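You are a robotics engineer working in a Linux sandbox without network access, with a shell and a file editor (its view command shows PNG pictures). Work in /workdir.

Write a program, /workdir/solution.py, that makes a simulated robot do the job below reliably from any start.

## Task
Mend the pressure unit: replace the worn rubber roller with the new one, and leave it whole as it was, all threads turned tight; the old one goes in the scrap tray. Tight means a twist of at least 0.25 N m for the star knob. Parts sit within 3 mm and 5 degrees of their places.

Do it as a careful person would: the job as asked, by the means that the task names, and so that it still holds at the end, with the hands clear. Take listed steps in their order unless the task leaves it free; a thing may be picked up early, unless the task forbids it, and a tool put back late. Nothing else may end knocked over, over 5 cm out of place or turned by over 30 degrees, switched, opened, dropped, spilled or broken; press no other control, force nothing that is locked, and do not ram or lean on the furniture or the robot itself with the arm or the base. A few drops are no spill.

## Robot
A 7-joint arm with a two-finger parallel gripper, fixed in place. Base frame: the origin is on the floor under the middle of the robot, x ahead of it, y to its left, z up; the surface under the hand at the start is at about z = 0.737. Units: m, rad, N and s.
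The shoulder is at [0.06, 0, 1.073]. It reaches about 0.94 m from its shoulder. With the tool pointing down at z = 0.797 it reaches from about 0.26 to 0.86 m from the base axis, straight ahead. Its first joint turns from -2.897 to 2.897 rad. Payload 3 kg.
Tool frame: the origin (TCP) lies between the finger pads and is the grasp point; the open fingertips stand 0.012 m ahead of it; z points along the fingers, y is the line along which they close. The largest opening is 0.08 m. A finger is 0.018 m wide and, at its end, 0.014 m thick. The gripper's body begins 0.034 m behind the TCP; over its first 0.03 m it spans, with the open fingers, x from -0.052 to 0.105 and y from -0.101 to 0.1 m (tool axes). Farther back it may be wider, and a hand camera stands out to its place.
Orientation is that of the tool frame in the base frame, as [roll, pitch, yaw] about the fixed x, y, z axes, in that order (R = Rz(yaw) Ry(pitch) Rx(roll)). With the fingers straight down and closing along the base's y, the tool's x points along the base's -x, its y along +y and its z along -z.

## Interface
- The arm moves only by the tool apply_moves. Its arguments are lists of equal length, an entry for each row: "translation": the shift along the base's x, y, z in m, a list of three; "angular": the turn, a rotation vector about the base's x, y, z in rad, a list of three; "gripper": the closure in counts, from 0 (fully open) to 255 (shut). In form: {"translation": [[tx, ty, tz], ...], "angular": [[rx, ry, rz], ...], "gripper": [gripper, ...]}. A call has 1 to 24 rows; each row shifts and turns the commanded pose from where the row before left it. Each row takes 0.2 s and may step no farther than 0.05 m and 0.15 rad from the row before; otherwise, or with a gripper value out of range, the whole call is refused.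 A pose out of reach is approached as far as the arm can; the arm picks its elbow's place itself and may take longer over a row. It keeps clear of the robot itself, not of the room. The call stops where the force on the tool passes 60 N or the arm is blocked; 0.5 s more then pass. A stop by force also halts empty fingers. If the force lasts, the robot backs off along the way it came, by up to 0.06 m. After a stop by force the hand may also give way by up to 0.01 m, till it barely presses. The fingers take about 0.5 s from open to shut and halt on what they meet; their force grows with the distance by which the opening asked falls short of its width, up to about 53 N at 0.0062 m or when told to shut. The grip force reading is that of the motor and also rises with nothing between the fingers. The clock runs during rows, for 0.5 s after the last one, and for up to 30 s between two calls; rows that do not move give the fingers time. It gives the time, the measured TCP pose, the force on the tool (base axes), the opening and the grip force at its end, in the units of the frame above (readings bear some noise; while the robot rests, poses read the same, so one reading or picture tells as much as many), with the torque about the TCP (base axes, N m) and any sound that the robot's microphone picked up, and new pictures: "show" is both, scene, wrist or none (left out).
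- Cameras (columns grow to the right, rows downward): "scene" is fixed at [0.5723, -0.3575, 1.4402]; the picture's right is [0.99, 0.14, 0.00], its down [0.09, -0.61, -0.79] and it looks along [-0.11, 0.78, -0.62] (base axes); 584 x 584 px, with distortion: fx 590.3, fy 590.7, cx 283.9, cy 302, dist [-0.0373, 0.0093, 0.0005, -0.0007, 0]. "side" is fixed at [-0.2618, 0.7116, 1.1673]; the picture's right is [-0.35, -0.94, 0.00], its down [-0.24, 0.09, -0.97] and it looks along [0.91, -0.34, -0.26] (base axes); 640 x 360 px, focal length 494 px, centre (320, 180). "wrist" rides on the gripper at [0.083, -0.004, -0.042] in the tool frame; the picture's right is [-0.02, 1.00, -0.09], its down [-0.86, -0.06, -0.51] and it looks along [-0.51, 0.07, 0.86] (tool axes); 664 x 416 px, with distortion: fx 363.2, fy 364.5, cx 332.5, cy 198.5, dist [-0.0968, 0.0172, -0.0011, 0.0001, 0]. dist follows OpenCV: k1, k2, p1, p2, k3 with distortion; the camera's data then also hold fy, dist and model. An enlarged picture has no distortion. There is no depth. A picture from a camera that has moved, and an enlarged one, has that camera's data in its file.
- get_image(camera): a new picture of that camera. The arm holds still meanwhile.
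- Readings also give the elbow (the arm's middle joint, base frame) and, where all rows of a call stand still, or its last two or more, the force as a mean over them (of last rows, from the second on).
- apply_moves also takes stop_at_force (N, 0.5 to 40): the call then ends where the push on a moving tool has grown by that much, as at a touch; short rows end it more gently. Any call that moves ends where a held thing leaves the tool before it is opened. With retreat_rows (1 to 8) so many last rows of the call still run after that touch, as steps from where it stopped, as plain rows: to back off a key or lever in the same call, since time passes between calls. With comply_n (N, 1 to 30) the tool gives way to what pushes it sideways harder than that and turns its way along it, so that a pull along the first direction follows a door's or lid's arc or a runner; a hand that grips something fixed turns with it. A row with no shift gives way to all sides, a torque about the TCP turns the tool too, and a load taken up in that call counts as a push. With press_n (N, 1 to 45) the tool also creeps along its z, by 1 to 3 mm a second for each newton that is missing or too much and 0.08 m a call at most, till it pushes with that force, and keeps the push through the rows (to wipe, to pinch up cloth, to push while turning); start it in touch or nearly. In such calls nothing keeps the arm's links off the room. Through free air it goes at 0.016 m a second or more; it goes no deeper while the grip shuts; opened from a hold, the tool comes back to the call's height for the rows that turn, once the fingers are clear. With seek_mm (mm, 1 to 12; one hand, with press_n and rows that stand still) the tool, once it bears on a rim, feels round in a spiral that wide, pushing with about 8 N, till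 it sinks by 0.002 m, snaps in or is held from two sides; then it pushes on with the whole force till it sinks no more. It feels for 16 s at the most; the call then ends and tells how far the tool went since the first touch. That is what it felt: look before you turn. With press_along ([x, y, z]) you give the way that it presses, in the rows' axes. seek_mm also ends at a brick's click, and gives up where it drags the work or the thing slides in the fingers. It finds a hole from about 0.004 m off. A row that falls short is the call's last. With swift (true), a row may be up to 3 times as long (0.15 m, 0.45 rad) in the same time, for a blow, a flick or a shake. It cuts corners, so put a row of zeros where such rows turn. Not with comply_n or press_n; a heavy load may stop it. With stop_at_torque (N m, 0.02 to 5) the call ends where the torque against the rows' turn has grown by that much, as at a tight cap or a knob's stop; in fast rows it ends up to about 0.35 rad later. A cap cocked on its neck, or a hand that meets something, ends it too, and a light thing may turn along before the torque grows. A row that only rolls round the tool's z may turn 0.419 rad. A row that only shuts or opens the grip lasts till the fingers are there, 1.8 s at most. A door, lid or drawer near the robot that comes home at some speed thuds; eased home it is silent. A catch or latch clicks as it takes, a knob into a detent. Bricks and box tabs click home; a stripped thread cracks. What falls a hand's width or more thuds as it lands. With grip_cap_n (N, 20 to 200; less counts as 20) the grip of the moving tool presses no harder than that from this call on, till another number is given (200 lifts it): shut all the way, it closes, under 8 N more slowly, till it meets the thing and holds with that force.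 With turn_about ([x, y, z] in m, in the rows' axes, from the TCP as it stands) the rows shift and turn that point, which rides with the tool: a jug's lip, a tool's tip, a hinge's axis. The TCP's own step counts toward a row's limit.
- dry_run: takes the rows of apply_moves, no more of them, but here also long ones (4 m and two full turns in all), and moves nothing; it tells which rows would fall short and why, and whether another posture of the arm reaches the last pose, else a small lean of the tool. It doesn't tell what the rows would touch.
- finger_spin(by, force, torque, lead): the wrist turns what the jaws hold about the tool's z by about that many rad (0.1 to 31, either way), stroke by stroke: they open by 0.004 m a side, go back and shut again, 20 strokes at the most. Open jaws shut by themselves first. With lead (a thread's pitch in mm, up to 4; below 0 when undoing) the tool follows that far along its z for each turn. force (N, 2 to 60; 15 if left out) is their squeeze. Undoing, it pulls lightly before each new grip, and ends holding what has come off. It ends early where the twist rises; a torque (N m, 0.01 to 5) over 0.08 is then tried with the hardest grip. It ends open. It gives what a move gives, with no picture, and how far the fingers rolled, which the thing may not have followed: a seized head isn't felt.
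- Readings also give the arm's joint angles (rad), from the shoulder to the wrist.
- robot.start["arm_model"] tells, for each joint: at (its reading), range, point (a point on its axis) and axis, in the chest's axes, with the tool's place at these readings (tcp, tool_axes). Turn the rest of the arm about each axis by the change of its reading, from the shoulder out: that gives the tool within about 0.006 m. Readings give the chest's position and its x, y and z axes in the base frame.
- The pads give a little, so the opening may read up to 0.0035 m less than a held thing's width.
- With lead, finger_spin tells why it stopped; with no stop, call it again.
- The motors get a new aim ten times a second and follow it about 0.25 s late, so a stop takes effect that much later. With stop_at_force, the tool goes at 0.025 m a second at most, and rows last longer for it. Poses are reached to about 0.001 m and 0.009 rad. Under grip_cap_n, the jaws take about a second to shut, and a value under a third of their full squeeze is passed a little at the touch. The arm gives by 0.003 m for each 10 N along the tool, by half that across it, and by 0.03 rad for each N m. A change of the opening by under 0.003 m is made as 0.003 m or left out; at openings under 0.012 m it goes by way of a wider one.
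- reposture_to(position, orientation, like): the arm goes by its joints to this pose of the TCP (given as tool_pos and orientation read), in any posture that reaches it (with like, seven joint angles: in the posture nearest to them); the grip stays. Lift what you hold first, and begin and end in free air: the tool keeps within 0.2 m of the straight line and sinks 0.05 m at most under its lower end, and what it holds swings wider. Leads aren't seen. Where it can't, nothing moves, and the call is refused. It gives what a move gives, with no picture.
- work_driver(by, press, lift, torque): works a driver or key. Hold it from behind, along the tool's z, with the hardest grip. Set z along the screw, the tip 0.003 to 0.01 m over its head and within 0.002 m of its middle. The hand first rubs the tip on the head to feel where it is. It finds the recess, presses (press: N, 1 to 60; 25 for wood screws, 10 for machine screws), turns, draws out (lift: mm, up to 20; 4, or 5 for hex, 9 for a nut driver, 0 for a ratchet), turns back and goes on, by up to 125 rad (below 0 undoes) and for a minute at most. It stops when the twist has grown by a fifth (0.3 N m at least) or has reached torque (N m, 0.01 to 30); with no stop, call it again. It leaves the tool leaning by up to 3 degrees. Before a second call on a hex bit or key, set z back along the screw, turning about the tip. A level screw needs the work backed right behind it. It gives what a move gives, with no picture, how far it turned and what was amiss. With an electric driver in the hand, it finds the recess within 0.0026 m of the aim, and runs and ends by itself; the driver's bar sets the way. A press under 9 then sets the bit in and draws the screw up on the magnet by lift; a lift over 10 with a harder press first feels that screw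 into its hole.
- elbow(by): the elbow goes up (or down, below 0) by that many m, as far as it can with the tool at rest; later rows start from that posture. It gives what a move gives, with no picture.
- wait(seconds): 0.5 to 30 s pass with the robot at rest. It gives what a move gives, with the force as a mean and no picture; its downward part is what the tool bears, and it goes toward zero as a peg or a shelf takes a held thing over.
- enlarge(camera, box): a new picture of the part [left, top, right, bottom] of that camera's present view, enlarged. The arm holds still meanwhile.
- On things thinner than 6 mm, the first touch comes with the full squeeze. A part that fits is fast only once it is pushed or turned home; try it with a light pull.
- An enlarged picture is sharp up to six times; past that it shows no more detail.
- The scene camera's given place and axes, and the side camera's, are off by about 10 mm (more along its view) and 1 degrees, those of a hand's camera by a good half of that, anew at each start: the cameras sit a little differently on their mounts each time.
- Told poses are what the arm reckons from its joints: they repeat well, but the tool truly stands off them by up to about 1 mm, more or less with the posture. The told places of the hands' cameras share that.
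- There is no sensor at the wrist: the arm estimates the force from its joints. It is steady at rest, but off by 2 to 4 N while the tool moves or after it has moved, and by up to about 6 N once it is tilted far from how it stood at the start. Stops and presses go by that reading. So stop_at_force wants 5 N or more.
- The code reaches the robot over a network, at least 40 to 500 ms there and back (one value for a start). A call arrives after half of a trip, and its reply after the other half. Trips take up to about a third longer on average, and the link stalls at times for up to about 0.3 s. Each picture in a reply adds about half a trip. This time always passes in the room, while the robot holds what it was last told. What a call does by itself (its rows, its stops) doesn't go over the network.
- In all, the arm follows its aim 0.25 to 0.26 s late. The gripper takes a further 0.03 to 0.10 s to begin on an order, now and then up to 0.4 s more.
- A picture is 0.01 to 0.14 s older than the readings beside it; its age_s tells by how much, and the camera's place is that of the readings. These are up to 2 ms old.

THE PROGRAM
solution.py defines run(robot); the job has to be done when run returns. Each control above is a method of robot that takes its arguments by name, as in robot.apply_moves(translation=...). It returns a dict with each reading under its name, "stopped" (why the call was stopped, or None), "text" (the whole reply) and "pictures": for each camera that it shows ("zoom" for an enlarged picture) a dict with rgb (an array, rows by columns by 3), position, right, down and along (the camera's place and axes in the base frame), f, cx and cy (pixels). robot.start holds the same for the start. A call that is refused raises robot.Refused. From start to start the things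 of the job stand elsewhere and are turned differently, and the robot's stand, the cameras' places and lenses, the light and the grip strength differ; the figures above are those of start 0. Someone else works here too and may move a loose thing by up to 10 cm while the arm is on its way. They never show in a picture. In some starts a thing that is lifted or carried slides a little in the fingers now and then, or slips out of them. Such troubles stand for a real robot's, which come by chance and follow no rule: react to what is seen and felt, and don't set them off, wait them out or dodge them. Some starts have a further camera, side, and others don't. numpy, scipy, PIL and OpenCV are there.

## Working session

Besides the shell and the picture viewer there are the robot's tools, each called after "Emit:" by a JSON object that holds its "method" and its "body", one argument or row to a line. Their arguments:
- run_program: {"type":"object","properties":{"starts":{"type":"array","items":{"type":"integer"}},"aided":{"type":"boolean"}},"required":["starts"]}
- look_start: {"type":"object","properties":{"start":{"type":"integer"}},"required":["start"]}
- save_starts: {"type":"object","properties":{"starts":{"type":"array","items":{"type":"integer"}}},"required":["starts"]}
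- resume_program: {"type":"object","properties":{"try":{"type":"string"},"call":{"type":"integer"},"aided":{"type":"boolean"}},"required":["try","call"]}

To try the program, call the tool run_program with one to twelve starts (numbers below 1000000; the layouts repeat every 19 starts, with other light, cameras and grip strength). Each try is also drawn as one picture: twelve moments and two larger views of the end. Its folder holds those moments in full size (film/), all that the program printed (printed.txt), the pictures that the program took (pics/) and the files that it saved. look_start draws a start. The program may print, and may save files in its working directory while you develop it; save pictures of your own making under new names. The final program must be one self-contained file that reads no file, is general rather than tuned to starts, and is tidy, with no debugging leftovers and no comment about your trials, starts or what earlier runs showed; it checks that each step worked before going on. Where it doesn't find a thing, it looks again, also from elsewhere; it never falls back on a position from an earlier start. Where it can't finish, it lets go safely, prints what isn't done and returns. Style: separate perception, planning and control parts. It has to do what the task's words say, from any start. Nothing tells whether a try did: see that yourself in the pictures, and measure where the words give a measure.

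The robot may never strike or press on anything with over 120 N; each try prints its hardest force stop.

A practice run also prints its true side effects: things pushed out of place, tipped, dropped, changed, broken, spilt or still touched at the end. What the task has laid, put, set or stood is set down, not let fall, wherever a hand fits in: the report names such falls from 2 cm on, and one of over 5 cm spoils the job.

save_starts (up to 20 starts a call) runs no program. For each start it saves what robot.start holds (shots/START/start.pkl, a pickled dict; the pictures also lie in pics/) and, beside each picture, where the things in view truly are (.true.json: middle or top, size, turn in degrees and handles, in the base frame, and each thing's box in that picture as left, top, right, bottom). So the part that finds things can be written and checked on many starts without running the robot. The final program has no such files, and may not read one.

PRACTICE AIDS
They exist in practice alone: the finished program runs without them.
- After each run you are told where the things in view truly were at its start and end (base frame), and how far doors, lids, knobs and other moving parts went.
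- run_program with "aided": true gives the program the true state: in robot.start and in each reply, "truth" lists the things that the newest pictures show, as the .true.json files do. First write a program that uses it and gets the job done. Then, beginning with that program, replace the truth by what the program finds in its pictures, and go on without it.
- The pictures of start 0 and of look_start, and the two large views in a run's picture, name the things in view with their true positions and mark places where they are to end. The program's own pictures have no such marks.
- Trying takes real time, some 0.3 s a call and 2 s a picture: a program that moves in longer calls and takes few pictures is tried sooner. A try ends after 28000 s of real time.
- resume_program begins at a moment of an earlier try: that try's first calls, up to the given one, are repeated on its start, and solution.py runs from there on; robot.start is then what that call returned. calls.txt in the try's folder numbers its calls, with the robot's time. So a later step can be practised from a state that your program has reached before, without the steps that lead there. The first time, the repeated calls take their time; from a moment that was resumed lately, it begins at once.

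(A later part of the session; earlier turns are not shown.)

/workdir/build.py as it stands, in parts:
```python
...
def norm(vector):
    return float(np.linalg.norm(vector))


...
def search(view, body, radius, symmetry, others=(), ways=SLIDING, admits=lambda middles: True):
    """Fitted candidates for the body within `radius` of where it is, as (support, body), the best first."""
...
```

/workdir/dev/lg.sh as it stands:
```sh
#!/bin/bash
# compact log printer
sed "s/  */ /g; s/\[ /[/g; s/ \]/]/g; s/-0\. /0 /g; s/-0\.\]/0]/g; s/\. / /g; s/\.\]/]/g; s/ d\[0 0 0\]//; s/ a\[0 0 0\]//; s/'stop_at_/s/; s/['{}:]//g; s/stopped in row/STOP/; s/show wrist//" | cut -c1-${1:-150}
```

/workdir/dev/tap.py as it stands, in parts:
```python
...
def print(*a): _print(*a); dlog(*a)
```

Emit:
{"method": "run_program", "body": {
  "starts": [8,11,13,14,16,17,18,22],
  "aided": true
}}

```text
start 8: the program ran to its end; ended at 871 s after 480 calls; force stops 0; side effects: none; picture: runs/019_start8/film.png
truly, at the start (base frame, m): new roller middle [0.414, 0.423, 0.751], turned 93.0 degrees; steel roller middle [0.175, 0.543, 0.776], turned -3.0 degrees; steel roller middle [0.221, 0.541, 0.776], turned -3.0 degrees; bridge plate middle [0.168, 0.544, 0.807], turned -3.0 degrees; finger guard middle [0.168, 0.544, 0.807], turned -3.0 degrees; star knob middle [0.075, 0.548, 0.829], turned 114.0 degrees; star knob middle [0.26, 0.539, 0.829], turned -3.0 degrees; worn rubber roller middle [0.119, 0.546, 0.769], turned -3.0 degrees; scrap top [0.521, 0.495, 0.737], turned -7.0 degrees; roller base middle [0.168, 0.544, 0.78], turned -3.0 degrees
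truly, at the end (base frame, m): new roller middle [0.121, 0.556, 0.769], turned 44.0 degrees; steel roller middle [0.178, 0.549, 0.776], turned -7.0 degrees; steel roller middle [0.223, 0.543, 0.776], turned -7.0 degrees; bridge plate middle [0.171, 0.549, 0.807], turned -7.0 degrees; finger guard middle [0.17, 0.549, 0.807], turned -7.0 degrees; star knob middle [0.078, 0.561, 0.829], turned 112.0 degrees; star knob middle [0.262, 0.538, 0.829], turned -8.0 degrees; worn rubber roller middle [0.523, 0.489, 0.755], turned 38.0 degrees; scrap top [0.522, 0.495, 0.737], turned -7.0 degrees; scrap tray middle [0.522, 0.495, 0.749], turned -7.0 degrees; roller base middle [0.17, 0.549, 0.78], turned -7.0 degrees; roller leaflet middle [0.22, 0.755, 0.866], turned -9.0 degrees
drops False
The unit is mended.
cpu 52 calls 480 pics 44

start 11: the program ran to its end; ended at 1060 s after 528 calls; force stops 1, the hardest at 60 N; side effects: none; picture: runs/019_start11/film.png
truly, at the start (base frame, m): new roller middle [0.184, -0.463, 0.756], turned -77.0 degrees; steel roller middle [0.37, -0.437, 0.781], turned -123.0 degrees; steel roller middle [0.346, -0.475, 0.781], turned -123.0 degrees; bridge plate middle [0.374, -0.431, 0.812], turned -123.0 degrees; finger guard middle [0.374, -0.431, 0.812], turned -123.0 degrees; star knob middle [0.424, -0.353, 0.834], turned -123.0 degrees; star knob middle [0.325, -0.508, 0.834], turned 34.0 degrees; worn rubber roller middle [0.401, -0.39, 0.774], turned -123.0 degrees; scrap top [0.17, -0.665, 0.743], turned -132.0 degrees; scrap tray middle [0.17, -0.665, 0.754], turned -132.0 degrees; roller base middle [0.374, -0.431, 0.785], turned -123.0 degrees
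truly, at the end (base frame, m): new roller middle [0.401, -0.39, 0.774], turned -122.0 degrees; steel roller middle [0.37, -0.437, 0.781], turned -123.0 degrees; steel roller middle [0.345, -0.474, 0.781], turned -123.0 degrees; bridge plate middle [0.374, -0.431, 0.812], turned -123.0 degrees; finger guard middle [0.374, -0.43, 0.812], turned -123.0 degrees; star knob middle [0.424, -0.354, 0.834], turned -56.0 degrees; star knob middle [0.324, -0.507, 0.834], turned -134.0 degrees; worn rubber roller middle [0.177, -0.674, 0.76], turned -52.0 degrees; scrap top [0.17, -0.665, 0.743], turned -132.0 degrees; scrap tray middle [0.17, -0.665, 0.754], turned -132.0 degrees; roller base middle [0.374, -0.431, 0.785], turned -123.0 degrees
drops True
Trying again, as the second star knob slipped out of the fingers.
Trying again, as the worn roller slipped out of the fingers.
The scrap tray isn't seen where it was; looking for it.
The unit is mended.
cpu 62 calls 528 pics 72

start 13: the program ran to its end; ended at 1083 s after 549 calls; force stops 0; side effects: none; picture: runs/019_start13/film.png
truly, at the start (base frame, m): new roller middle [0.602, 0.316, 0.757], turned -103.0 degrees; brass collar middle [0.443, 0.559, 0.8], turned -58.0 degrees; steel roller middle [0.473, 0.511, 0.782], turned -58.0 degrees; steel roller middle [0.498, 0.472, 0.782], turned -58.0 degrees; bridge plate middle [0.469, 0.517, 0.813], turned -58.0 degrees; finger guard middle [0.469, 0.517, 0.813], turned -58.0 degrees; star knob middle [0.42, 0.596, 0.837], turned -145.0 degrees; star knob middle [0.519, 0.438, 0.836], turned 47.0 degrees; worn rubber roller middle [0.443, 0.559, 0.775], turned -58.0 degrees; scrap top [0.735, 0.255, 0.743], turned -58.0 degrees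; roller base middle [0.469, 0.517, 0.787], turned -58.0 degrees
truly, at the end (base frame, m): new roller middle [0.445, 0.561, 0.775], turned -164.0 degrees; brass collar middle [0.446, 0.561, 0.8], turned -58.0 degrees; steel roller middle [0.475, 0.512, 0.782], turned -59.0 degrees; steel roller middle [0.499, 0.473, 0.782], turned -59.0 degrees; bridge plate middle [0.471, 0.519, 0.813], turned -58.0 degrees; finger guard middle [0.472, 0.519, 0.813], turned -59.0 degrees; star knob middle [0.423, 0.598, 0.836], turned 91.0 degrees; star knob middle [0.52, 0.439, 0.836], turned -82.0 degrees; worn rubber roller middle [0.746, 0.262, 0.761], turned 17.0 degrees; scrap top [0.735, 0.255, 0.743], turned -58.0 degrees; scrap tray middle [0.735, 0.255, 0.755], turned -58.0 degrees; roller base middle [0.472, 0.519, 0.787], turned -59.0 degrees
drops True
Trying again, as the finger guard slipped out of the fingers.
Trying again, as the finger guard slipped out of the fingers.
Trying again, as the collar slipped out of the fingers.
The first star knob isn't seen where it was; looking for it.
The unit is mended.
cpu 64 calls 549 pics 58

start 14: the program ran to its end; ended at 988 s after 532 calls; force stops 0; side effects: none; picture: runs/019_start14/film.png
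truly, at the start (base frame, m): new roller middle [0.272, 0.6, 0.753], turned -86.0 degrees; brass collar middle [0.06, 0.696, 0.796], turned 14.0 degrees; steel roller middle [0.115, 0.709, 0.778], turned 14.0 degrees; steel roller middle [0.159, 0.72, 0.778], turned 14.0 degrees; bridge plate middle [0.108, 0.708, 0.809], turned 14.0 degrees; finger guard middle [0.108, 0.708, 0.809], turned 14.0 degrees; star knob middle [0.018, 0.686, 0.831], turned 14.0 degrees; star knob middle [0.198, 0.73, 0.834], turned -41.0 degrees; worn rubber roller middle [0.06, 0.696, 0.771], turned 14.0 degrees; scrap top [0.413, 0.7, 0.74], turned -163.0 degrees
truly, at the end (base frame, m): new roller middle [0.071, 0.667, 0.771], turned -118.0 degrees; brass collar middle [0.071, 0.667, 0.796], turned 26.0 degrees; steel roller middle [0.122, 0.692, 0.778], turned 27.0 degrees; steel roller middle [0.162, 0.713, 0.778], turned 27.0 degrees; bridge plate middle [0.115, 0.689, 0.809], turned 27.0 degrees; finger guard middle [0.115, 0.69, 0.809], turned 27.0 degrees; star knob middle [0.032, 0.647, 0.831], turned -50.0 degrees; star knob middle [0.198, 0.731, 0.831], turned -129.0 degrees; worn rubber roller middle [0.415, 0.701, 0.758], turned 61.0 degrees; scrap top [0.414, 0.701, 0.74], turned -163.0 degrees; scrap tray middle [0.414, 0.701, 0.751], turned -163.0 degrees; roller leaflet middle [0.19, 0.925, 0.868], turned -12.0 degrees; roller base middle [0.115, 0.689, 0.783], turned 27.0 degrees
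drops False
Trying again, as the second star knob doesn't turn freely.
The unit isn't seen where it was; looking for it.
The unit is mended.
cpu 71 calls 532 pics 49

start 16: the program ran to its end; ended at 853 s after 455 calls; force stops 0; side effects: none; picture: runs/019_start16/film.png
truly, at the start (base frame, m): new roller middle [0.399, 0.7, 0.769], turned -122.0 degrees; steel roller middle [0.196, 0.619, 0.795], turned -5.0 degrees; steel roller middle [0.244, 0.614, 0.795], turned -5.0 degrees; bridge plate middle [0.189, 0.62, 0.828], turned -5.0 degrees; finger guard middle [0.189, 0.62, 0.828], turned -5.0 degrees; star knob middle [0.091, 0.629, 0.851], turned -5.0 degrees; star knob middle [0.286, 0.61, 0.852], turned -139.0 degrees; worn rubber roller middle [0.137, 0.625, 0.788], turned -5.0 degrees; scrap top [0.518, 0.599, 0.754], turned 11.0 degrees
truly, at the end (base frame, m): new roller middle [0.137, 0.628, 0.788], turned 178.0 degrees; steel roller middle [0.196, 0.622, 0.795], turned -6.0 degrees; steel roller middle [0.243, 0.617, 0.795], turned -6.0 degrees; bridge plate middle [0.188, 0.623, 0.828], turned -6.0 degrees; finger guard middle [0.188, 0.623, 0.828], turned -5.0 degrees; star knob middle [0.091, 0.632, 0.851], turned -152.0 degrees; star knob middle [0.285, 0.613, 0.851], turned 93.0 degrees; worn rubber roller middle [0.52, 0.602, 0.773], turned 41.0 degrees; scrap top [0.519, 0.6, 0.754], turned 11.0 degrees; scrap tray middle [0.519, 0.6, 0.765], turned 11.0 degrees; roller base middle [0.188, 0.623, 0.8], turned -6.0 degrees
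drops False
The unit is mended.
cpu 52 calls 455 pics 44

start 17: the program ran to its end; ended at 559 s after 273 calls; force stops 0; side effects: none; picture: runs/019_start17/film.png
truly, at the start (base frame, m): new roller middle [0.318, 0.647, 0.764], turned 25.0 degrees; steel roller middle [0.087, 0.679, 0.79], turned 6.0 degrees; steel roller middle [0.133, 0.684, 0.79], turned 6.0 degrees; bridge plate middle [0.08, 0.678, 0.821], turned 6.0 degrees; finger guard middle [0.08, 0.678, 0.821], turned 6.0 degrees; star knob middle [-0.014, 0.668, 0.846], turned 69.0 degrees; star knob middle [0.174, 0.688, 0.844], turned 6.0 degrees; worn rubber roller middle [0.03, 0.672, 0.783], turned 6.0 degrees; scrap top [0.443, 0.699, 0.75], turned -11.0 degrees; roller base middle [0.08, 0.678, 0.794], turned 6.0 degrees
truly, at the end (base frame, m): new roller middle [0.318, 0.647, 0.764], turned 25.0 degrees; brass collar middle [0.03, 0.672, 0.808], turned 6.0 degrees; steel roller middle [0.087, 0.679, 0.79], turned 6.0 degrees; steel roller middle [0.133, 0.684, 0.79], turned 6.0 degrees; bridge plate middle [0.041, 0.568, 0.752], turned 4.0 degrees; finger guard middle [-0.224, 0.505, 0.755], turned 7.0 degrees; star knob middle [-0.096, 0.617, 0.76], turned 6.0 degrees; star knob middle [0.256, 0.738, 0.76], turned 65.0 degrees; worn rubber roller middle [0.03, 0.672, 0.783], turned 6.0 degrees; scrap top [0.443, 0.699, 0.75], turned -11.0 degrees; roller base middle [0.08, 0.678, 0.794], turned 6.0 degrees
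drops True
Trying again, as the finger guard slipped out of the fingers.
Trying again, as the bridge plate slipped out of the fingers.
Trying again, as the hand has no room at the bridge plate.
Trying again, as the hand has no room at the bridge plate.
Trying again, as the hand has no room at the bridge plate.
Trying again, as the hand has no room at the bridge plate.
Giving up, as the hand has no room at the bridge plate. Not done: take off the bridge plate; take off the collar; put the worn roller in the scrap tray; fit the new roller; fit the collar; fit the bridge plate; fit the finger guard; fit the first star knob; fit the second star knob; see that the worn roller is still in the scrap tray.
cpu 52 calls 273 pics 49

start 18: the program ran to its end; ended at 1046 s after 507 calls; force stops 0; side effects: none; picture: runs/019_start18/film.png
truly, at the start (base frame, m): new roller middle [0.343, 0.453, 0.755], turned -148.0 degrees; steel roller middle [0.171, 0.524, 0.78], turned 8.0 degrees; steel roller middle [0.216, 0.53, 0.78], turned 8.0 degrees; bridge plate middle [0.164, 0.523, 0.81], turned 8.0 degrees; finger guard middle [0.164, 0.523, 0.81], turned 8.0 degrees; star knob middle [0.073, 0.511, 0.834], turned 71.0 degrees; star knob middle [0.254, 0.535, 0.834], turned 103.0 degrees; worn rubber roller middle [0.116, 0.517, 0.773], turned 8.0 degrees; scrap top [0.518, 0.498, 0.742], turned 7.0 degrees
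truly, at the end (base frame, m): new roller middle [0.116, 0.518, 0.773], turned 166.0 degrees; steel roller middle [0.171, 0.525, 0.78], turned 8.0 degrees; steel roller middle [0.216, 0.531, 0.78], turned 8.0 degrees; bridge plate middle [0.164, 0.525, 0.81], turned 8.0 degrees; finger guard middle [0.163, 0.525, 0.81], turned 8.0 degrees; star knob middle [0.073, 0.512, 0.832], turned -55.0 degrees; star knob middle [0.254, 0.536, 0.832], turned 109.0 degrees; worn rubber roller middle [0.519, 0.499, 0.76], turned 37.0 degrees; scrap top [0.519, 0.499, 0.742], turned 7.0 degrees; scrap tray middle [0.519, 0.499, 0.754], turned 7.0 degrees; roller base middle [0.164, 0.524, 0.784], turned 8.0 degrees
drops True
The second star knob isn't seen where it was; looking for it.
The unit is mended.
cpu 60 calls 507 pics 44

start 22: the program ran to its end; ended at 970 s after 519 calls; force stops 0; side effects: none; picture: runs/019_start22/film.png
truly, at the start (base frame, m): new roller middle [0.459, 0.579, 0.749], turned 67.0 degrees; steel roller middle [0.279, 0.629, 0.775], turned -22.0 degrees; steel roller middle [0.323, 0.611, 0.775], turned -22.0 degrees; bridge plate middle [0.271, 0.632, 0.808], turned -22.0 degrees; finger guard middle [0.271, 0.632, 0.808], turned -22.0 degrees; star knob middle [0.181, 0.668, 0.831], turned -22.0 degrees; star knob middle [0.361, 0.596, 0.834], turned 42.0 degrees; worn rubber roller middle [0.224, 0.651, 0.768], turned -22.0 degrees; scrap top [0.618, 0.597, 0.735], turned -7.0 degrees
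truly, at the end (base frame, m): new roller middle [0.225, 0.657, 0.768], turned -38.0 degrees; steel roller middle [0.279, 0.633, 0.775], turned -23.0 degrees; steel roller middle [0.323, 0.614, 0.775], turned -23.0 degrees; bridge plate middle [0.272, 0.637, 0.808], turned -23.0 degrees; finger guard middle [0.273, 0.637, 0.808], turned -23.0 degrees; star knob middle [0.183, 0.674, 0.831], turned 110.0 degrees; star knob middle [0.362, 0.598, 0.831], turned 81.0 degrees; worn rubber roller middle [0.619, 0.589, 0.753], turned 39.0 degrees; scrap top [0.618, 0.597, 0.735], turned -7.0 degrees; scrap tray middle [0.618, 0.597, 0.746], turned -7.0 degrees; roller base middle [0.272, 0.636, 0.78], turned -23.0 degrees; roller leaflet middle [0.439, 0.949, 0.863], turned -7.0 degrees
drops False
The unit is mended.
cpu 54 calls 519 pics 45
```

```bash
cd /workdir; F='s/STOP \([0-9]*\).*/STOP \1/'; sed -n '/== set_aside second/,/== set_aside finger/p' runs/019_start14/log.txt | head -48 | dev/lg.sh 135 | sed "$F"; echo; grep -n "passed its limit" -B14 -A14 runs/019_start11/log.txt | dev/lg.sh 165; grep -c DROP runs/019*/log.txt
```

```text
== set_aside second star knob call 83 t 193
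 #84 t196 n12 d[263.9 63.3 82.8] a[-0.1 0.3 45.1] g104 -> p[196.6 728.1 884.9] y-100.6 F[-2.8 2.1 1.1] T0.07 w47.7 q0.01 
 #85 t197 n1 g104  -> p[197.4 727.9 884.7] y-100.8 F[-2.3 2.5 0.8] T0.09 w47.7 q0.02 
 v11 
 * convincing unit True q0.65 c1.00 [108.2 707.3 734.2] y13.79 t0.0 s0.942
 * convincing second star knob True q0.79 c0.72 [197.8 729.3 818] y18.20 t0.0 s0.942
 * height_on_pin second star knob 1.36
 #86 t200 n11 d[0.4 0.3 -20.6] a[0 0 -75.3] g104 -> p[197.9 728.4 864.5] y-176.0 F[1.5 -0.4 2.6] T-0.02 w47.7 q1.22 
 #87 t202 n5 d[0 0 -22.9] g104 sforce 10 -> p[197.6 727.6 840.9] y-175.9 F[0.3 0.4 1.8] T0.05 w47.7 q1.22 
 #88 t203 n1 d[0.1 1 0.1] a[0 -0.1 -0.1] g104 -> p[197.4 729.2 841] y-175.9 F[1.1 0.4 1.9] T0.07 w47.7 q1.22 
 #89 t204 n2 g255 -> p[197.4 729.2 841] y-175.9 F[0.6 0.3 2.1] T0.04 w34.4 q1.22 
 #90 t205 n1 d[0 0 -6] g255 -> p[197.4 729.2 841] y-175.9 F[-0.3 -5 12.4] T0.04 w34.4 q1.22 
 #91 t207 n6 a[0 0 34.4] g255 -> p[197.5 729 841.1] y-141.8 F[-2.7 -4.7 11.6] T-0.04 w34.4 q0.68 
 #92 t207 n1 d[0 0 6] g255 -> p[197.5 729 841.1] y-141.8 F[-1.7 0.3 1.5] T-0.03 w34.4 q0.68 
 #93 t210 n9 d[0 0 0.7] a[0.4 0.5 206.2] g255 storque 0.5 -> p[197.9 729.5 841.8] y65.0 F[-1.8 2 2.7] T0.03 w34.4 q-2.63 
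 #94 t211 n3 d[0 0 0.1] g104 -> p[197.1 729 841.9] y64.6 F[-2.4 -0.5 1.9] T-0.01 w47.4 q-2.63 
 #95 t214 n11 a[-0.5 -0.6 -240.6] g104 -> p[196.8 729.1 842.1] y-176.6 F[-2.4 1.6 -0.1] T-0.01 w47.4 q1.24 
 #96 t216 n2 g255 -> p[197.1 729.2 841.7] y-176.1 F[-0.9 1.6 1.1] T-0.03 w34.4 q1.23 
 #97 t219 n11 d[0 0 0.8] a[-0.2 -0.2 241.3] g255 storque 0.5 -> p[198 729.7 842.6] y65.5 F[2.8 4.3 -0.6] T-0.07 w34.4 q-2.65 
 #98 t220 n3 d[0 0 -0.3] g104 -> p[197.3 728.8 842.5] y65.2 F[0.5 0.2 0.8] T-0.07 w47.4 q-2.65 
 #99 t223 n11 a[0.2 0.2 -240.6] g104 -> p[197.4 729 842.6] y-176.0 F[-1.3 -0.4 1.3] T0.06 w47.4 q1.24 
 #100 t224 n2 g255 -> p[197.3 728.9 842.6] y-175.7 F[-2.2 -0.5 1.4] T0.05 w34.4 q1.23 
 #101 t227 n11 d[0 0 0.8] a[-0.8 0.8 240.6] g255 storque 0.5 -> p[198 729.6 843.3] y65.5 F[-0.9 4.2 -0.5] T0.02 w34.4 q-2.65 
 #102 t229 n3 d[0 0 -0.1] g104 -> p[197.4 728.8 843.4] y65.2 F[-2.1 -0.9 0.2] T-0.02 w47.4 q-2.64 
 #103 t232 n11 a[0.8 -0.8 -240.6] g104 -> p[197.3 729.2 844.3] y-175.9 F[-1.8 1.5 0.9] T-0.06 w47.4 q1.23 
 #104 t233 n2 g255 -> p[197.3 729.1 844.1] y-175.6 F[-2.5 0.8 0] T-0.09 w34.4 q1.23 
 #105 t236 n11 d[0 0 0.8] a[0.5 -0.3 240.5] g255 storque 0.5 -> p[197.9 729.4 844.7] y65.3 F[0.7 3.4 -0.6] T-0.09 w34.4 q-2.65 
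 #106 t237 n3 d[0 0 -0.4] g104 -> p[197.6 728.4 844.6] y65.1 F[-1.4 1.1 0.9] T-0.05 w47.4 q-2.65 
 #107 t240 n11 a[-0.5 0.3 -240.6] g104 -> p[197.1 729 844.9] y-176.1 F[-1.7 0.2 0.3] T-0.09 w47.4 q1.24 
 #108 t241 n2 g255 -> p[197.3 728.8 844.8] y-175.6 F[-2.2 0.6 1.3] T-0.02 w34.4 q1.23 
 #109 t244 n11 d[0 0 0.8] a[-0.7 0.3 240.8] g255 storque 0.5 -> p[197.9 729.4 845.6] y65.7 F[2.5 1.9 0.7] T0.0 w34.4 q-2.65 
 #110 t246 n4 d[0 0 4] g255 sforce 6 -> p[197.9 729.3 845.6] y65.6 F[0.3 0.1 2.6] T0.03 w34.4 q-2.65 STOP 4
 #111 t247 n2 g104 -> p[197.8 729.2 846.1] y65.1 F[-2.6 2 0.3] T-0.05 w47.4 q-2.64 
 #112 t250 n11 a[0.4 0.6 -241.6] g104 -> p[197.2 728.8 845.5] y-177.1 F[-1.6 0.7 1.3] T0.09 w47.4 q1.26 
 #113 t251 n2 g255 -> p[197.2 728.8 845.5] y-176.3 F[-2.3 0.6 2.2] T0.02 w34.4 q1.25 
 #114 t254 n11 d[0 0 0.8] a[-0.8 -2.6 241.7] g255 storque 0.5 -> p[198.2 728.9 846.3] y65.6 F[-1.1 2.6 -1.2] T0.02 w34.4 q-2.63 
 #115 t255 n4 d[0 0 4] g255 sforce 6 -> p[198.4 728.7 846.3] y65.7 F[-2.2 3.7 -0.6] T0.04 w34.4 q-2.63 STOP 1
 #116 t256 n2 g104 -> p[197.3 729.4 847] y65.3 F[-0.5 1.1 0.5] T-0.11 w47.4 q-2.62 
 #117 t259 n11 a[2.5 -0.6 -241.8] g104 -> p[197.2 729.6 846.7] y-176.7 F[-1.2 -1.7 1.4] T-0.01 w47.4 q1.27 
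 #118 t261 n2 g255 -> p[197.7 728.5 845.9] y-176.4 F[-1.2 -1.1 0.9] T0.07 w34.4 q1.26 
 #119 t264 n11 d[0 0 0.8] a[0.9 5 241.3] g255 storque 0.5 -> p[197.4 729.2 849.4] y65.1 F[-0.7 1.4 0.4] T0.12 w34.4 q-2.63 
 #120 t266 n4 d[0 0 4] g255 sforce 6 -> p[197.5 729 851.2] y65.0 F[-1.5 1.3 0] T0.12 w34.4 q-2.63 
 #121 t267 n3 d[0 0 -0.3] g104 -> p[197.5 729.1 851.2] y65.0 F[-1.4 1.4 0.2] T0.11 w47.4 q-2.63 
 #122 t270 n11 a[-0.9 -5 -240.6] g104 -> p[198 729 851.2] y-176.1 F[-1.8 -0.3 1.2] T-0.1 w47.4 q1.27 
 #123 t271 n1 d[0.2 -0.4 -4.5] a[1.2 -0.2 0] g104 -> p[198.1 728.4 846.9] y-175.8 F[-1.8 -0.3 2.3] T-0.04 w47.4 q1.26 
 #124 t272 n1 d[-0.4 0.5 -0.1] a[-0.1 0.2 -0.1] g104 -> p[197.1 729.3 846.8] y-175.8 F[-1.8 0.2 1.6] T-0.05 w47.4 q1.27 
 #125 t273 n2 g255 -> p[196.9 729 847] y-175.7 F[-1 -0.9 1.2] T-0.01 w34.4 q1.26 
 #126 t274 n11 d[0 0 0.8] a[-1.7 -0.3 240.4] g255 storque 0.5 -> p[195.9 729.2 846.7] y-172.5 F[-3.1 0.1 2.3] T-0.07 w34.4 q1.22 STOP 2

367- #241 t514 n2 g255 -> p[183.2 -462.6 768.8] y131.4 F[0.4 1.8 -0.5] T-0.01 w50.2 q0.03 
368- #242 t519 n20 d[285.5 67.3 97.6] a[0 0 -45.2] g255 -> p[468.5 -395.1 866.9] y86.4 F[0.4 0 -1.4] T-0.06 w49.8 q1.17 
369- #243 t520 n1 g255  -> p[468.1 -395.1 867] y86.4 F[0.6 -0.1 -1.5] T-0.08 w49.8 q1.17 
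370- v45 [new roller [-0.8 0.9 12] t0]
371- * see_load 0.94 [-0.1 0 0.4] [0 0.6 0]
372- * convincing unit True q0.71 c1.00 [373.7 -429.2 737.8] y-123.27 t0.0 s0.932
373- #244 t522 n5 d[-68.4 5.9 -10.2] a[0 0 0.2] g255 -> p[399.8 -388.9 856.8] y86.4 F[0.6 1.1 -1.1] T-0.02 w49.8 q1.07 
374- #245 t523 n1 d[0 0 -5] g255 -> p[400.1 -388.1 851.2] y86.5 F[0.6 -0.3 0.1] T0.03 w49.8 q1.08 
375- #246 t524 n1 d[0.1 -0.5 0.1] a[0 0.1 -0.1] g255 -> p[399.9 -389.5 852.1] y86.4 F[0.7 0.8 -1] T-0.03 w49.8 q1.08 
376- #247 t525 n1 d[0.2 0.4 -0.5] a[0 0.1 0] g255 -> p[400 -389.4 850.7] y86.4 F[1.4 1 -0.7] T-0.13 w49.8 q1.08 
377- #248 t526 n1 d[0.2 0.3 0.4] a[0 0.1 0] g255 -> p[399.9 -388.3 851.7] y86.4 F[0.5 0.2 -0.4] T-0.03 w49.8 q1.08 
378- #249 t527 n1 d[0.2 -0.4 -0.2] a[0 0.1 0] g255 -> p[401 -388.3 851.3] y86.4 F[-0.3 -0.2 -1.2] T0.0 w49.8 q1.09 
379- #250 t528 n1 d[-0.4 -0.4 0] a[0 0.1 0] g255 -> p[399.9 -389.6 851.1] y85.9 F[0.6 1 -2.2] T-0.2 w49.8 q1.10 
380- #251 t529 n1 d[0.2 0.4 0.1] a[0 -0.2 0.3] g255 -> p[400.1 -389.3 851.1] y86.4 F[1.6 1.6 -1.4] T-0.03 w49.8 q1.08 
381 #252 t530 n18 d[0 0 -69.6] g255 sforce 10 -> p[400.3 -389.3 842.7] y86.4 F[0.5 1.1 -1.2] T-0.17 w49.8 q1.10 STOP 5 the force on the tool passed its limit at 60 N
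382- #253 t531 n1 g255  -> p[400.3 -389.3 842.6] y86.4 F[0.3 1 -0.6] T-0.17 w49.8 q1.10 
383- v46 [new roller [-0.6 0.7 12.6] t0]
384- * see_load 0.97 [-0.1 -0.3 0.3] [0 0.8 0]
385- * height_over 3.3
386- #254 t533 n1 d[0 0 3] g255 -> p[400.3 -389.4 845.6] y86.4 F[-0.1 -0.5 -2.2] T-0.14 w49.8 q1.09 
387- #255 t534 n1 d[1.4 0.4 0] a[-0.1 0.1 -0.1] g255 -> p[401.2 -388.5 845.2] y86.4 F[-0.1 0.7 -1.6] T-0.01 w49.8 q1.10 
388- #256 t535 n16 d[0 0 -63.7] g255 sforce 10 -> p[401 -388.4 843.3] y86.3 F[0.6 0.6 0.1] T0.01 w49.8 q1.10 STOP 3 the force on the tool changed by as much as was a
389- #257 t536 n1 g255  -> p[401.1 -388.4 843.3] y86.3 F[-1.2 0.5 0] T0.0 w49.8 q1.10 
390- v47 [new roller [-0.5 1 12.3] t0]
391- * see_load 0.97 [0 -0.2 0.1] [0 0.4 0]
392- * height_over 3.9
393- #258 t537 n1 d[0 0 3] g255 -> p[401.2 -388.6 846.5] y86.4 F[1.1 0 -2.6] T-0.16 w49.8 q1.09 
394- #259 t538 n1 d[-1.4 0.7 0] a[0 -0.1 0.1] g255 -> p[400.2 -388.3 846.1] y86.3 F[0.4 0.9 -1.4] T-0.14 w49.8 q1.09 
395- #260 t540 n17 d[0 0 -64.6] g255 sforce 10 -> p[400 -388.9 842] y86.3 F[0.3 0.4 -1.2] T-0.19 w49.8 q1.10 STOP 4 the force on the tool changed by as much as was a
runs/019_start11/log.txt:1
runs/019_start13/log.txt:3
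runs/019_start14/log.txt:0
runs/019_start16/log.txt:0
runs/019_start17/log.txt:2
runs/019_start18/log.txt:0
runs/019_start22/log.txt:0
runs/019_start8/log.txt:0
```

```bash
cd /workdir; F='s/STOP \([0-9]*\).*/STOP \1/'; sed -n '/#127 /,/== set_aside finger/p' runs/019_start14/log.txt | grep -v "  #" | head -20 | dev/lg.sh 135; echo; sed -n '/== refit first/,$p' runs/019_start14/log.txt | grep -E "==|convincing unit|height_on|isn't" | dev/lg.sh 120;  sed -n '/== refit second/,$p' runs/019_start14/log.txt | grep "  #" | tail -62 | head -40| dev/lg.sh 135 | sed "$F"; echo; sed -n '/#260 /,/#275 /p' runs/019_start11/log.txt | grep -E "sforce|stop_at|height_over" | dev/lg.sh 135 | sed "$F"
```

```text
 v12 
 * convincing unit False q0.07 c1.00 [108.8 707.4 735] y14.06 t0.0 s0.942
The unit isnt seen where it was; looking for it.
 * convincing unit True q0.62 c1.00 [115.2 686.4 733.9] y27.32 t0.0 s0.942
 v13 
 * convincing unit True q0.63 c1.00 [115.2 686.3 734] y27.32 t0.0 s0.942
 * convincing second star knob True q0.86 c0.70 [197.1 728.7 823.6] y32.43 t0.0 s0.942
 * height_on_pin second star knob 7.04
 v14 [star knob [0 0 7.6] t1]
 * see_load 0.59 [0 0.1 0.9] [0 0.2 -7.4]
 * height_over -1.7
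== set_aside finger guard call 148 t 324

== refit first star knob call 309 t 569
 * convincing unit True q0.63 c1.00 [113.9 686.6 733.9] y27.25 t0.0 s0.942
 * convincing unit True q0.78 c1.00 [114 685.7 735.2] y27.22 t0.0 s0.942
 * height_on_pin first star knob 6.47
 * convincing unit True q0.65 c1.00 [113.5 687.3 734.5] y26.77 t0.0 s0.942
 * height_on_pin first star knob -1.54
== refit second star knob call 417 t 764
 * convincing unit True q0.64 c1.00 [113.8 688.2 734.1] y26.78 t0.0 s0.942
 * convincing unit True q0.62 c1.00 [114.2 688.2 734.1] y26.77 t0.0 s0.942
 * height_on_pin second star knob 5.7
 * convincing unit True q0.63 c1.00 [116.3 690.4 734.1] y26.45 t0.0 s0.942
 * height_on_pin second star knob -1.57
== scrap worn roller call 526 t 979
 #471 t857 n3 d[0 0 5.4] g104 -> p[197.2 730.4 840.3] y-176.4 F[-3.4 -0.3 0.7] T-0.03 w47.7 q1.32 
 #472 t860 n11 a[-0.7 -0.7 240.6] g104 -> p[196.7 730 840.2] y64.7 F[-3.7 0.8 -0.3] T-0.05 w47.7 q-2.58 
 #473 t862 n2 g255 -> p[196.9 730.2 839.8] y64.4 F[-2.3 1.2 0.4] T-0.11 w36.0 q-2.57 
 #474 t862 n1 d[0 0 -4.8] g255 -> p[196.9 730.2 839.8] y64.4 F[-2.8 -1.9 7.6] T-0.1 w36.0 q-2.57 
 #475 t866 n6 d[0 0 -0.4] a[0.2 0.2 -123.6] g255 storque 0.35 -> p[196.8 729.9 839.8] y-59.4 F[-2.7 -3 8.3] T0.07 w36.0 q-0.56 
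 #476 t866 n1 g255 -> p[196.8 729.9 839.8] y-59.4 F[-2.7 -2.9 8.3] T0.09 w36.0 q-0.56 
 #477 t871 n18 d[0 0 -0.2] a[0 0 -60.2] g255 storque 0.35 -> p[196.8 730 839.6] y-119.4 F[-1.6 -3.2 7.5] T-0.05 w36.0 q0.41 
 #478 t876 n17 d[0 0 -0.2] a[0 0 -56.8] g255 storque 0.35 -> p[196.8 730.1 839.4] y-176.3 F[-2.2 -3.5 9.5] T0.04 w36.0 q1.32 
 #479 t877 n3 d[0 0 4.8] g104 -> p[196.6 730 839.9] y-176.3 F[-0.8 1.2 0.8] T-0.01 w46.8 q1.32 
 #480 t880 n11 a[-0.2 0.4 240.6] g104 -> p[197 730 839.6] y64.7 F[-3.3 2.1 -0.1] T0.09 w46.8 q-2.58 
 #481 t881 n2 g255 -> p[197.1 730.2 840.1] y64.4 F[-2.9 1.4 -0.1] T0.07 w35.0 q-2.58 
 #482 t882 n1 d[0 0 -4.9] g255 -> p[197.1 730.2 840.1] y64.4 F[-3.3 -2.5 8.8] T0.06 w35.0 q-2.58 
 #483 t888 n24 d[0 0 -0.3] a[0 0 -81.3] g255 storque 0.35 -> p[197.3 729.8 839.9] y-17.0 F[-1.1 -5.6 10.3] T0.01 w34.7 q-1.25 
 #484 t893 n24 d[0 0 -0.3] a[0 0 -81.3] g255 storque 0.35 -> p[197 729.6 839.7] y-98.2 F[-1.1 -7.7 7.7] T0.04 w34.7 q0.07 
 #485 t898 n23 d[0 0 -0.3] a[0 0 -78] g255 storque 0.35 -> p[196.7 730 839.5] y-176.3 F[0.6 -4.6 6.6] T0.0 w34.7 q1.32 
 #486 t899 n3 d[0 0 5.7] g104 -> p[196.4 729.9 840.6] y-176.3 F[0.1 0.2 1.6] T-0.04 w47.7 q1.32 
 #487 t902 n11 a[-1.2 -0.5 240.6] g104 -> p[196.2 730.1 840.4] y64.9 F[-3.5 1 -0.4] T0.0 w47.7 q-2.57 
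 #488 t903 n2 g255 -> p[196.9 730 840.7] y64.5 F[-4.4 -0.4 0.6] T0.05 w34.4 q-2.57 
 #489 t904 n1 d[0 0 -6.5] g255 -> p[196.9 730 840.7] y64.4 F[-4.6 -5.9 11.4] T0.07 w34.4 q-2.57 
 #490 t910 n24 d[0 0 -0.3] a[0 0 -81.4] g255 storque 0.35 -> p[196.9 730 840.4] y-16.9 F[-1.1 -6.7 11.9] T0.01 w34.4 q-1.24 
 #491 t915 n24 d[0 0 -0.3] a[0 0 -81.4] g255 storque 0.35 -> p[196.9 730.1 840.2] y-98.4 F[-0.8 -3.2 9.6] T0.01 w34.4 q0.06 
 #492 t920 n23 d[0 0 -0.3] a[0 0 -78] g255 storque 0.35 -> p[196.8 730.1 839.9] y-176.4 F[-3.5 -6.5 11.1] T0.0 w34.4 q1.31 
 #493 t922 n3 d[0 0 6.9] g104 -> p[196.1 729.7 840.5] y-176.4 F[-1.8 0.3 -0.9] T0.03 w47.4 q1.31 
 #494 t924 n11 a[2.9 -0.7 240.6] g104 -> p[196 730 840.7] y64.9 F[-2.5 -0.8 0.9] T-0.06 w47.4 q-2.59 
 #495 t926 n2 g255 -> p[196.6 730 841] y64.2 F[-2.6 -0.7 -0.3] T-0.03 w34.4 q-2.58 
 #496 t926 n1 d[0 0 -7.1] g255 -> p[196.6 730 841] y64.2 F[-3.4 -6.3 12.1] T-0.07 w34.4 q-2.58 
 #497 t932 n24 d[0 0 -0.3] a[0 0 -81.4] g255 storque 0.35 -> p[196.5 730.2 840.7] y-17.0 F[-5.8 -5.1 12.5] T-0.04 w34.4 q-1.24 
 #498 t938 n24 d[0 0 -0.3] a[0 0 -81.4] g255 storque 0.35 -> p[196.7 730.4 840.5] y-98.5 F[-2.1 -4.2 10.1] T-0.09 w34.4 q0.08 
 #499 t944 n23 d[0 0 -0.3] a[0 0 -78] g255 storque 0.35 -> p[197 730.2 840.2] y-176.6 F[-4.3 -2.2 9.5] T0.03 w34.4 q1.33 
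 #500 t946 n3 d[0 0 7.4] g104 -> p[197 730.1 841.7] y-176.6 F[-2.2 0.8 -0.2] T0.07 w47.4 q1.33 
 #501 t948 n11 a[-2.4 3.1 240.6] g104 -> p[196.7 730.5 841.3] y64.7 F[-2.6 0.2 0.1] T-0.11 w47.4 q-2.58 
 #502 t949 n1 d[0.5 0 -0.6] a[0.7 0.6 0] g104 -> p[197.7 729.5 841.3] y64.2 F[-2.1 0.9 0.6] T0.03 w47.4 q-2.58 
 #503 t950 n1 d[-0.7 0.3 -1] a[0 0 0.3] g104 -> p[196.6 730.4 839.9] y64.2 F[-2.1 1.7 1] T0.12 w47.4 q-2.58 
 #504 t952 n2 g255 -> p[196.5 730.4 839.8] y64.2 F[-2.1 1.6 1] T0.11 w34.7 q-2.58 
 #505 t953 n1 d[0 0 -6.3] g255 -> p[196.5 730.4 839.8] y64.2 F[-2.8 -2.9 11.8] T0.14 w34.7 q-2.58 
 #506 t958 n24 d[0 0 -0.3] a[0 0 -82.3] g255 storque 0.35 -> p[196.3 730.9 839.5] y-17.7 F[-6.5 -1.6 9.5] T0.04 w34.7 q-1.24 
 #507 t962 n23 d[0 0 -0.3] a[0 0 -78.9] g255 storque 0.35 -> p[197.8 729.9 839.4] y-46.2 F[-1.7 2.2 0.5] T-0.14 w34.4 q-0.78 STOP 9
 #508 t962 n1 d[0 0 -6] g255 -> p[198 731 839.2] y-46.0 F[0.5 3.4 1.9] T-0.21 w34.4 q-0.78 
 #509 t963 n1 a[0 0 -1.7] g255 -> p[198.1 731.3 838.9] y-47.7 F[-1.9 7.4 4.1] T-0.23 w34.4 q-0.75 
 #510 t964 n1 a[0 0 -1.7] g255 -> p[198.2 731.1 838.7] y-49.1 F[-5.4 -14.6 16.2] T0.41 w34.4 q-0.73 

 #260 t540 n17 d[0 0 -64.6] g255 sforce 10 -> p[400 -388.9 842] y86.3 F[0.3 0.4 -1.2] T-0.19 w49.8 q1.10 STOP 4
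 * height_over 2.4
 * height_over 55.2
 #264 t549 n11 d[0 0 -43.2] g255 sforce 10 -> p[399.8 -388.4 786.7] y86.2 F[-0.3 -0.3 1.1] T-0.08 w49.8 q1.18 STOP 11
 * height_over 0.2
 * height_over 0.2
 #273 t564 n4 d[0 0 -18] g134 sforce 10 -> p[295.3 -329.7 751.7] y146.8 F[0 0.1 0.6] T-0.12 w38.0 q0.32 
```

```bash
cd /workdir; cat > dev/pulls.py <<'E'
import re,glob,sys
for f in sorted(sum((glob.glob(f'/workdir/runs/{r}_*/log.txt') for r in sys.argv[1:]),[])):
    z=None; out=[]
    for l in open(f):
        if l.startswith('== set_aside') and 'knob' in l: out.append('|')
        m=re.search(r'-> p\[(.*?)\] y\S+ F\[(.*?)\]',l)
        if not m: continue
        z2=float(m[1].split()[2]); F2=float(m[2].split()[2])
        if "'stop_at_force': 6}" in l:
            s=re.search(r'stopped in row (\d+)',l); out.append(f"{z2-z:.1f}"+(f"s{s[1]}" if s else f"({F2-F:.0f})"))
        z,F=z2,F2
    print(f.split('/')[-2],*out)
E
python dev/pulls.py 013 014 019; for s in 8 22 13; do grep -E "^==|convincing unit" runs/019_start$s/log.txt | dev/lg.sh | awk '/^==/{printf "\n%s %s %s:",$2,$3,$4;next}{printf " %s,%s,%s",$7,$8,$10}' | tr -d '[' | grep knob; done
```

```text
013_start1 | 0.0s4 0.0s4 0.0s4 0.0s3 3.9(-1) | 0.0s4 0.0s3 0.0s4 0.0s3 3.3(-1)
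013_start12 | 0.0s4 0.0s3 0.0s4 3.9(0) | 0.0s4 0.0s4 0.0s4 3.6(-2)
013_start2 | 0.0s2 0.0s3 0.0s4 0.0s4 4.1(-0) | 0.0s4 0.0s4 0.0s4 0.0s4 4.0(-1)
013_start3 | 0.0s4 -0.1s4 0.0s3 0.0s4 3.5(0) | 0.0s4 0.0s4 0.0s4 0.0s3 4.8(-1)
013_start4 | 0.0s4 0.0s4 0.0s4 0.0s4 3.7(0) | 0.0s4 0.0s4 0.0s3 0.0s4 3.8(-0)
013_start5 | 0.0s4 0.0s4 3.7(1) | 0.0s4 0.0s4 3.8(-3)
013_start6 | 0.0s4 0.0s3 4.5(0) | 0.0s4 0.0s3 3.7(-0)
013_start9 | 0.0s3 0.0s4 0.0s4 4.0(0) | 0.0s3 0.0s4 0.0s3 4.4(-0)
014_start19 | 0.0s3 0.0s3 0.0s4 3.6(-1) | 0.0s3 0.0s3 0.0s4 4.0(-0)
014_start21 | 0.0s4 -0.1s3 0.0s4 3.8(-2) | 0.0s4 0.0s4 0.0s4 3.7(-0)
014_start23 | 0.0s1 0.0s4 -0.1s1 0.0s4 4.1(-2) | 0.0s2 0.0s4 0.0s4 0.0s2 3.3(-1)
014_start26 | 0.0s4 0.0s4 4.5(-1) | 0.0s4 0.0s4 0.0s4 4.7(-1)
014_start27 | 0.0s3 3.9(-0) | 0.0s2 3.5(1)
014_start29 | 0.0s3 0.2s4 0.0s1 3.7(0) | 0.0s4 0.0s4 0.0s4 3.6(-1)
014_start30 | 0.0s4 4.2(0) | 0.0s3 4.2(0)
014_start32 | 0.0s4 0.0s4 0.0s4 0.0s4 3.9(1) | 0.0s4 0.0s4 0.0s4 0.0s4 3.7(-1)
014_start33 | 0.0s1 0.1s4 0.0s4 0.0s4 2.9(-2) 4.4(0) | 0.0s4 0.0s4 0.0s3 2.5(-4) 4.1(-3)
014_start34 | 0.0s4 0.0s4 0.0s4 4.1(-1) | 0.0s4 -0.1s4 0.0s4 0.0s4 0.0s4 3.8(-1)
019_start11 | 4.2(0) | 4.1(-2)
019_start13 | 0.0s4 0.0s4 3.8(-0) | 0.0s4 0.0s4 4.0(-0)
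019_start14 | 0.0s3 0.0s3 4.5(1) | 0.0s4 0.0s1 1.8(-0) 4.1(-0)
019_start16 | 0.0s4 4.0(0) | 0.0s4 3.5(0)
019_start17 | -0.1s3 0.0s4 0.0s4 0.0s1 3.6(-1) | 0.0s4 0.0s4 0.0s1 0.0s1 3.7(-0)
019_start18 | 0.0s4 0.0s3 2.9(-1) 4.3(0) | 0.0s2 0.0s1 3.9(-0)
019_start22 | 0.0s4 0.0s3 0.0s1 4.1(-1) | 0.0s4 0.0s4 3.4(-2)
019_start8 | 0.0s3 4.1(0) | 0.0s3 4.0(-1)
```

```bash
cd /workdir; cat > dev/creep.py <<'E'
import re,glob,sys,numpy as np
for f in sorted(sum((glob.glob(f'/workdir/runs/{r}_*/log.txt') for r in sys.argv[1:]),[])):
    last=None; out=[]; hs=[]; pe=[]
    for l in open(f):
        if l.startswith('=='): step=''.join(w[:3] for w in l.split()[1:3]); n=0
        m=re.search(r'convincing unit True .*\[(.*?)\] y(\S+)',l)
        if 'height_on_pin' in l and 'knob' in l: hs.append(l.split()[-1])
        if 'height_over' in l and step.startswith('ref') and float(l.split()[-1])>2.5: pe.append(step[3:]+l.split()[-1])
        if m:
            p=np.array(m[1].split(),float); y=float(m[2]); n+=1
            if last and (np.linalg.norm((p-last[0])[:2])>2.5 or abs(y-last[1])>1): out.append(f'{step}{n}:{np.linalg.norm((p-last[0])[:2]):.0f}mm/{y-last[1]:.1f}')
            last=p,y
    print(f.split('/')[-2],*out,'| h',*hs,'| high',*pe)
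E
python dev/creep.py 019; F='s/STOP \([0-9]*\).*/STOP \1/'; sed -n '/== refit first/,/== refit second/p' runs/019_start8/log.txt | grep -E "torque|height|n1 d.* -1.7" | dev/lg.sh 135 | sed "$F"
```

```text
019_start11 | h -0.8 -0.3 5.46 0.0 5.45 -0.27 | high new3.3 new3.9 new55.2 bri11.9 fin3.9 fin3.9
019_start13 | h -0.07 -0.21 5.93 -1.09 6.37 -0.58 | high new3.5 new4.0 new4.0
019_start14 setsec2:22mm/13.5 refsec3:3mm/-0.3 | h -0.72 1.36 7.04 6.47 -1.54 5.7 -1.57 | high new3.3 new3.2 new3.5
019_start16 | h -0.91 0.16 6.18 -0.61 5.78 -0.72 | high
019_start17 | h 2.07 -0.51 | high
019_start18 | h 0.51 0.64 6.07 -0.58 5.76 -1.21 | high
019_start22 | h -1.15 1.31 6.87 -1.18 7.16 -1.25 | high new58.4
019_start8 reffir3:1mm/-2.6 refsec3:7mm/-1.9 | h 0.14 0.09 5.62 -0.15 5.85 -0.25 | high
 * height_over -1.0
 #289 t548 n10 d[0.2 -0.1 0] a[0 0 -80.2] g255 press_n 7, storque 0.5 -> p[76.5 545.3 844] y-6.8 F[0.3 -4.6 5.1] T-0.02 w34.8 q-1.06 
 * height_on_pin first star knob 5.62
 #301 t571 n11 d[0 0 -0.8] a[-0.4 -0.1 -240.6] g255 storque 0.35 -> p[75.5 545.7 841.5] y-166.7 F[-0.4 -5.7 14] T0.07 w34.4 q1.45 
 #307 t583 n11 d[0 0 -0.8] a[0 -1.3 -240.7] g255 storque 0.35 -> p[75.3 546.5 840.5] y-167.0 F[1.4 -4.6 14.6] T0.02 w34.4 q1.45 
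 #312 t592 n11 d[0 0 -0.8] a[-0.7 0.7 -241.1] g255 storque 0.35 -> p[76 546.3 839.3] y-167.4 F[0.1 -7.8 17.9] T0.06 w34.4 q1.45 
 #318 t602 n11 d[0 0 -0.8] a[-0.4 0.1 -240.2] g255 storque 0.35 -> p[76.6 546.3 838.7] y-166.6 F[1.3 -4.8 13.9] T-0.03 w34.4 q1.43 
 #324 t613 n11 d[0 0 -0.8] a[-0.7 -1 -240.5] g255 storque 0.35 -> p[77 546.4 837.1] y-167.0 F[4.4 -1.7 7.4] T-0.11 w34.4 q1.43 
 #330 t622 n7 d[0 0 -0.5] a[-0.3 0.4 -138.3] g255 storque 0.35 -> p[75.5 546.9 837.8] y-64.5 F[-0.6 -2.8 13.7] T-0.05 w34.4 q-0.18 
 #332 t626 n15 d[0 0 -0.2] a[0 0 -51.1] g255 storque 0.35 -> p[76.1 547.2 837.7] y-115.5 F[0.8 -1 10.8] T-0.08 w34.4 q0.62 
 #333 t630 n15 d[0 0 -0.2] a[0 0 -51.1] g255 storque 0.35 -> p[76.5 546.5 837.4] y-166.6 F[0.6 -1.9 10.9] T0.07 w34.4 q1.43 
 #339 t643 n24 d[0 0 -0.3] a[0 0 -81.3] g255 storque 0.35 -> p[74.5 546.7 837.8] y-7.6 F[-3.2 -2.8 15] T0.08 w34.4 q-1.07 
 #340 t648 n24 d[0 0 -0.3] a[0 0 -81.3] g255 storque 0.35 -> p[75.8 547.6 837.3] y-89.2 F[0.5 0.7 11.4] T-0.02 w34.4 q0.21 
 #341 t653 n23 d[0 0 -0.3] a[0 0 -78] g255 storque 0.35 -> p[77.1 546.5 837.2] y-167.2 F[-0.1 0.7 12.9] T-0.04 w34.4 q1.43 
 #346 t665 n24 d[0 0 -0.3] a[0 0 -81.5] g255 storque 0.35 -> p[74.9 546.5 837.2] y-7.7 F[-2.7 -3 14.4] T0.02 w34.8 q-1.08 
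 #347 t670 n24 d[0 0 -0.3] a[0 0 -81.5] g255 storque 0.35 -> p[75.6 547.4 837] y-68.4 F[-3.8 -5.5 7.2] T-0.02 w34.8 q-0.14 STOP 20
 #349 t672 n1 a[0 0 -1.7] g255 -> p[75.8 548.7 836.8] y-69.2 F[2.2 -3.6 16.1] T0.42 w34.4 q-0.13 
 #350 t673 n1 a[0 0 -1.7] g255 -> p[76.1 548.9 836.9] y-70.9 F[0.8 -1.1 12.5] T-0.08 w34.4 q-0.10 
 #351 t673 n1 a[0 0 -1.7] g255 -> p[76.2 549.2 836.8] y-72.6 F[-1.1 -3.5 15.4] T0.18 w34.4 q-0.08 
 #352 t674 n1 a[0 0 -1.7] g255 -> p[76 549.3 836.7] y-74.3 F[-0.5 -2 14.7] T-0.08 w34.4 q-0.05 
 #353 t675 n1 a[0 0 -1.7] g255 -> p[76.1 549.3 836.6] y-76.0 F[2.8 1.3 13.1] T0.17 w34.4 q-0.02 
 #354 t676 n1 a[0 0 -1.7] g255 -> p[76.1 549.4 836.5] y-77.5 F[-0.8 0.8 11.8] T-0.04 w34.4 q0.00 
 #355 t677 n1 a[0 0 -1.7] g255 -> p[76.1 549.4 836.4] y-79.1 F[-1.8 -0.1 12.7] T0.11 w34.4 q0.03 
 #357 t679 n13 d[0 0 -0.2] a[0 0 -43.3] g255 storque 0.35 -> p[76 549.2 836.2] y-80.5 F[-4.7 -3.1 2.5] T-0.48 w34.4 q0.05 STOP 2
 #359 t680 n1 a[0 0 -1.7] g255 -> p[76.4 551.2 835.7] y-80.9 F[1.8 -4.2 15.6] T0.5 w34.4 q0.06 
 #360 t681 n1 a[0 0 -1.7] g255 -> p[76.4 551.5 835.5] y-82.7 F[2.5 -1 13.8] T0.44 w34.4 q0.09 
 #361 t682 n1 a[0 0 -1.7] g255 -> p[76.4 551.6 835.4] y-84.1 F[2.7 2.1 9.3] T0.16 w34.4 q0.11 
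 #362 t683 n1 a[0 0 -1.7] g255 -> p[76.2 551.6 835.2] y-86.0 F[0.4 2.5 7.5] T0.18 w34.4 q0.14 
 #363 t684 n1 a[0 0 -1.7] g255 -> p[76.3 551.8 835.2] y-87.5 F[1.7 2.5 8.2] T0.06 w34.4 q0.16 
 #364 t685 n1 a[0 0 -1.7] g255 -> p[76.3 551.9 835] y-89.4 F[3.5 -0.4 13] T0.9 w34.4 q0.20 
 #365 t686 n1 a[0 0 -1.7] g255 -> p[76.1 552 834.8] y-90.9 F[-1.6 0 10.9] T0.23 w34.4 q0.22 
 #366 t686 n1 a[0 0 -1.7] g255 -> p[75.8 552 834.8] y-92.8 F[1.6 -0.5 10.1] T0.95 w34.4 q0.25 
 * height_on_pin first star knob -0.15
```

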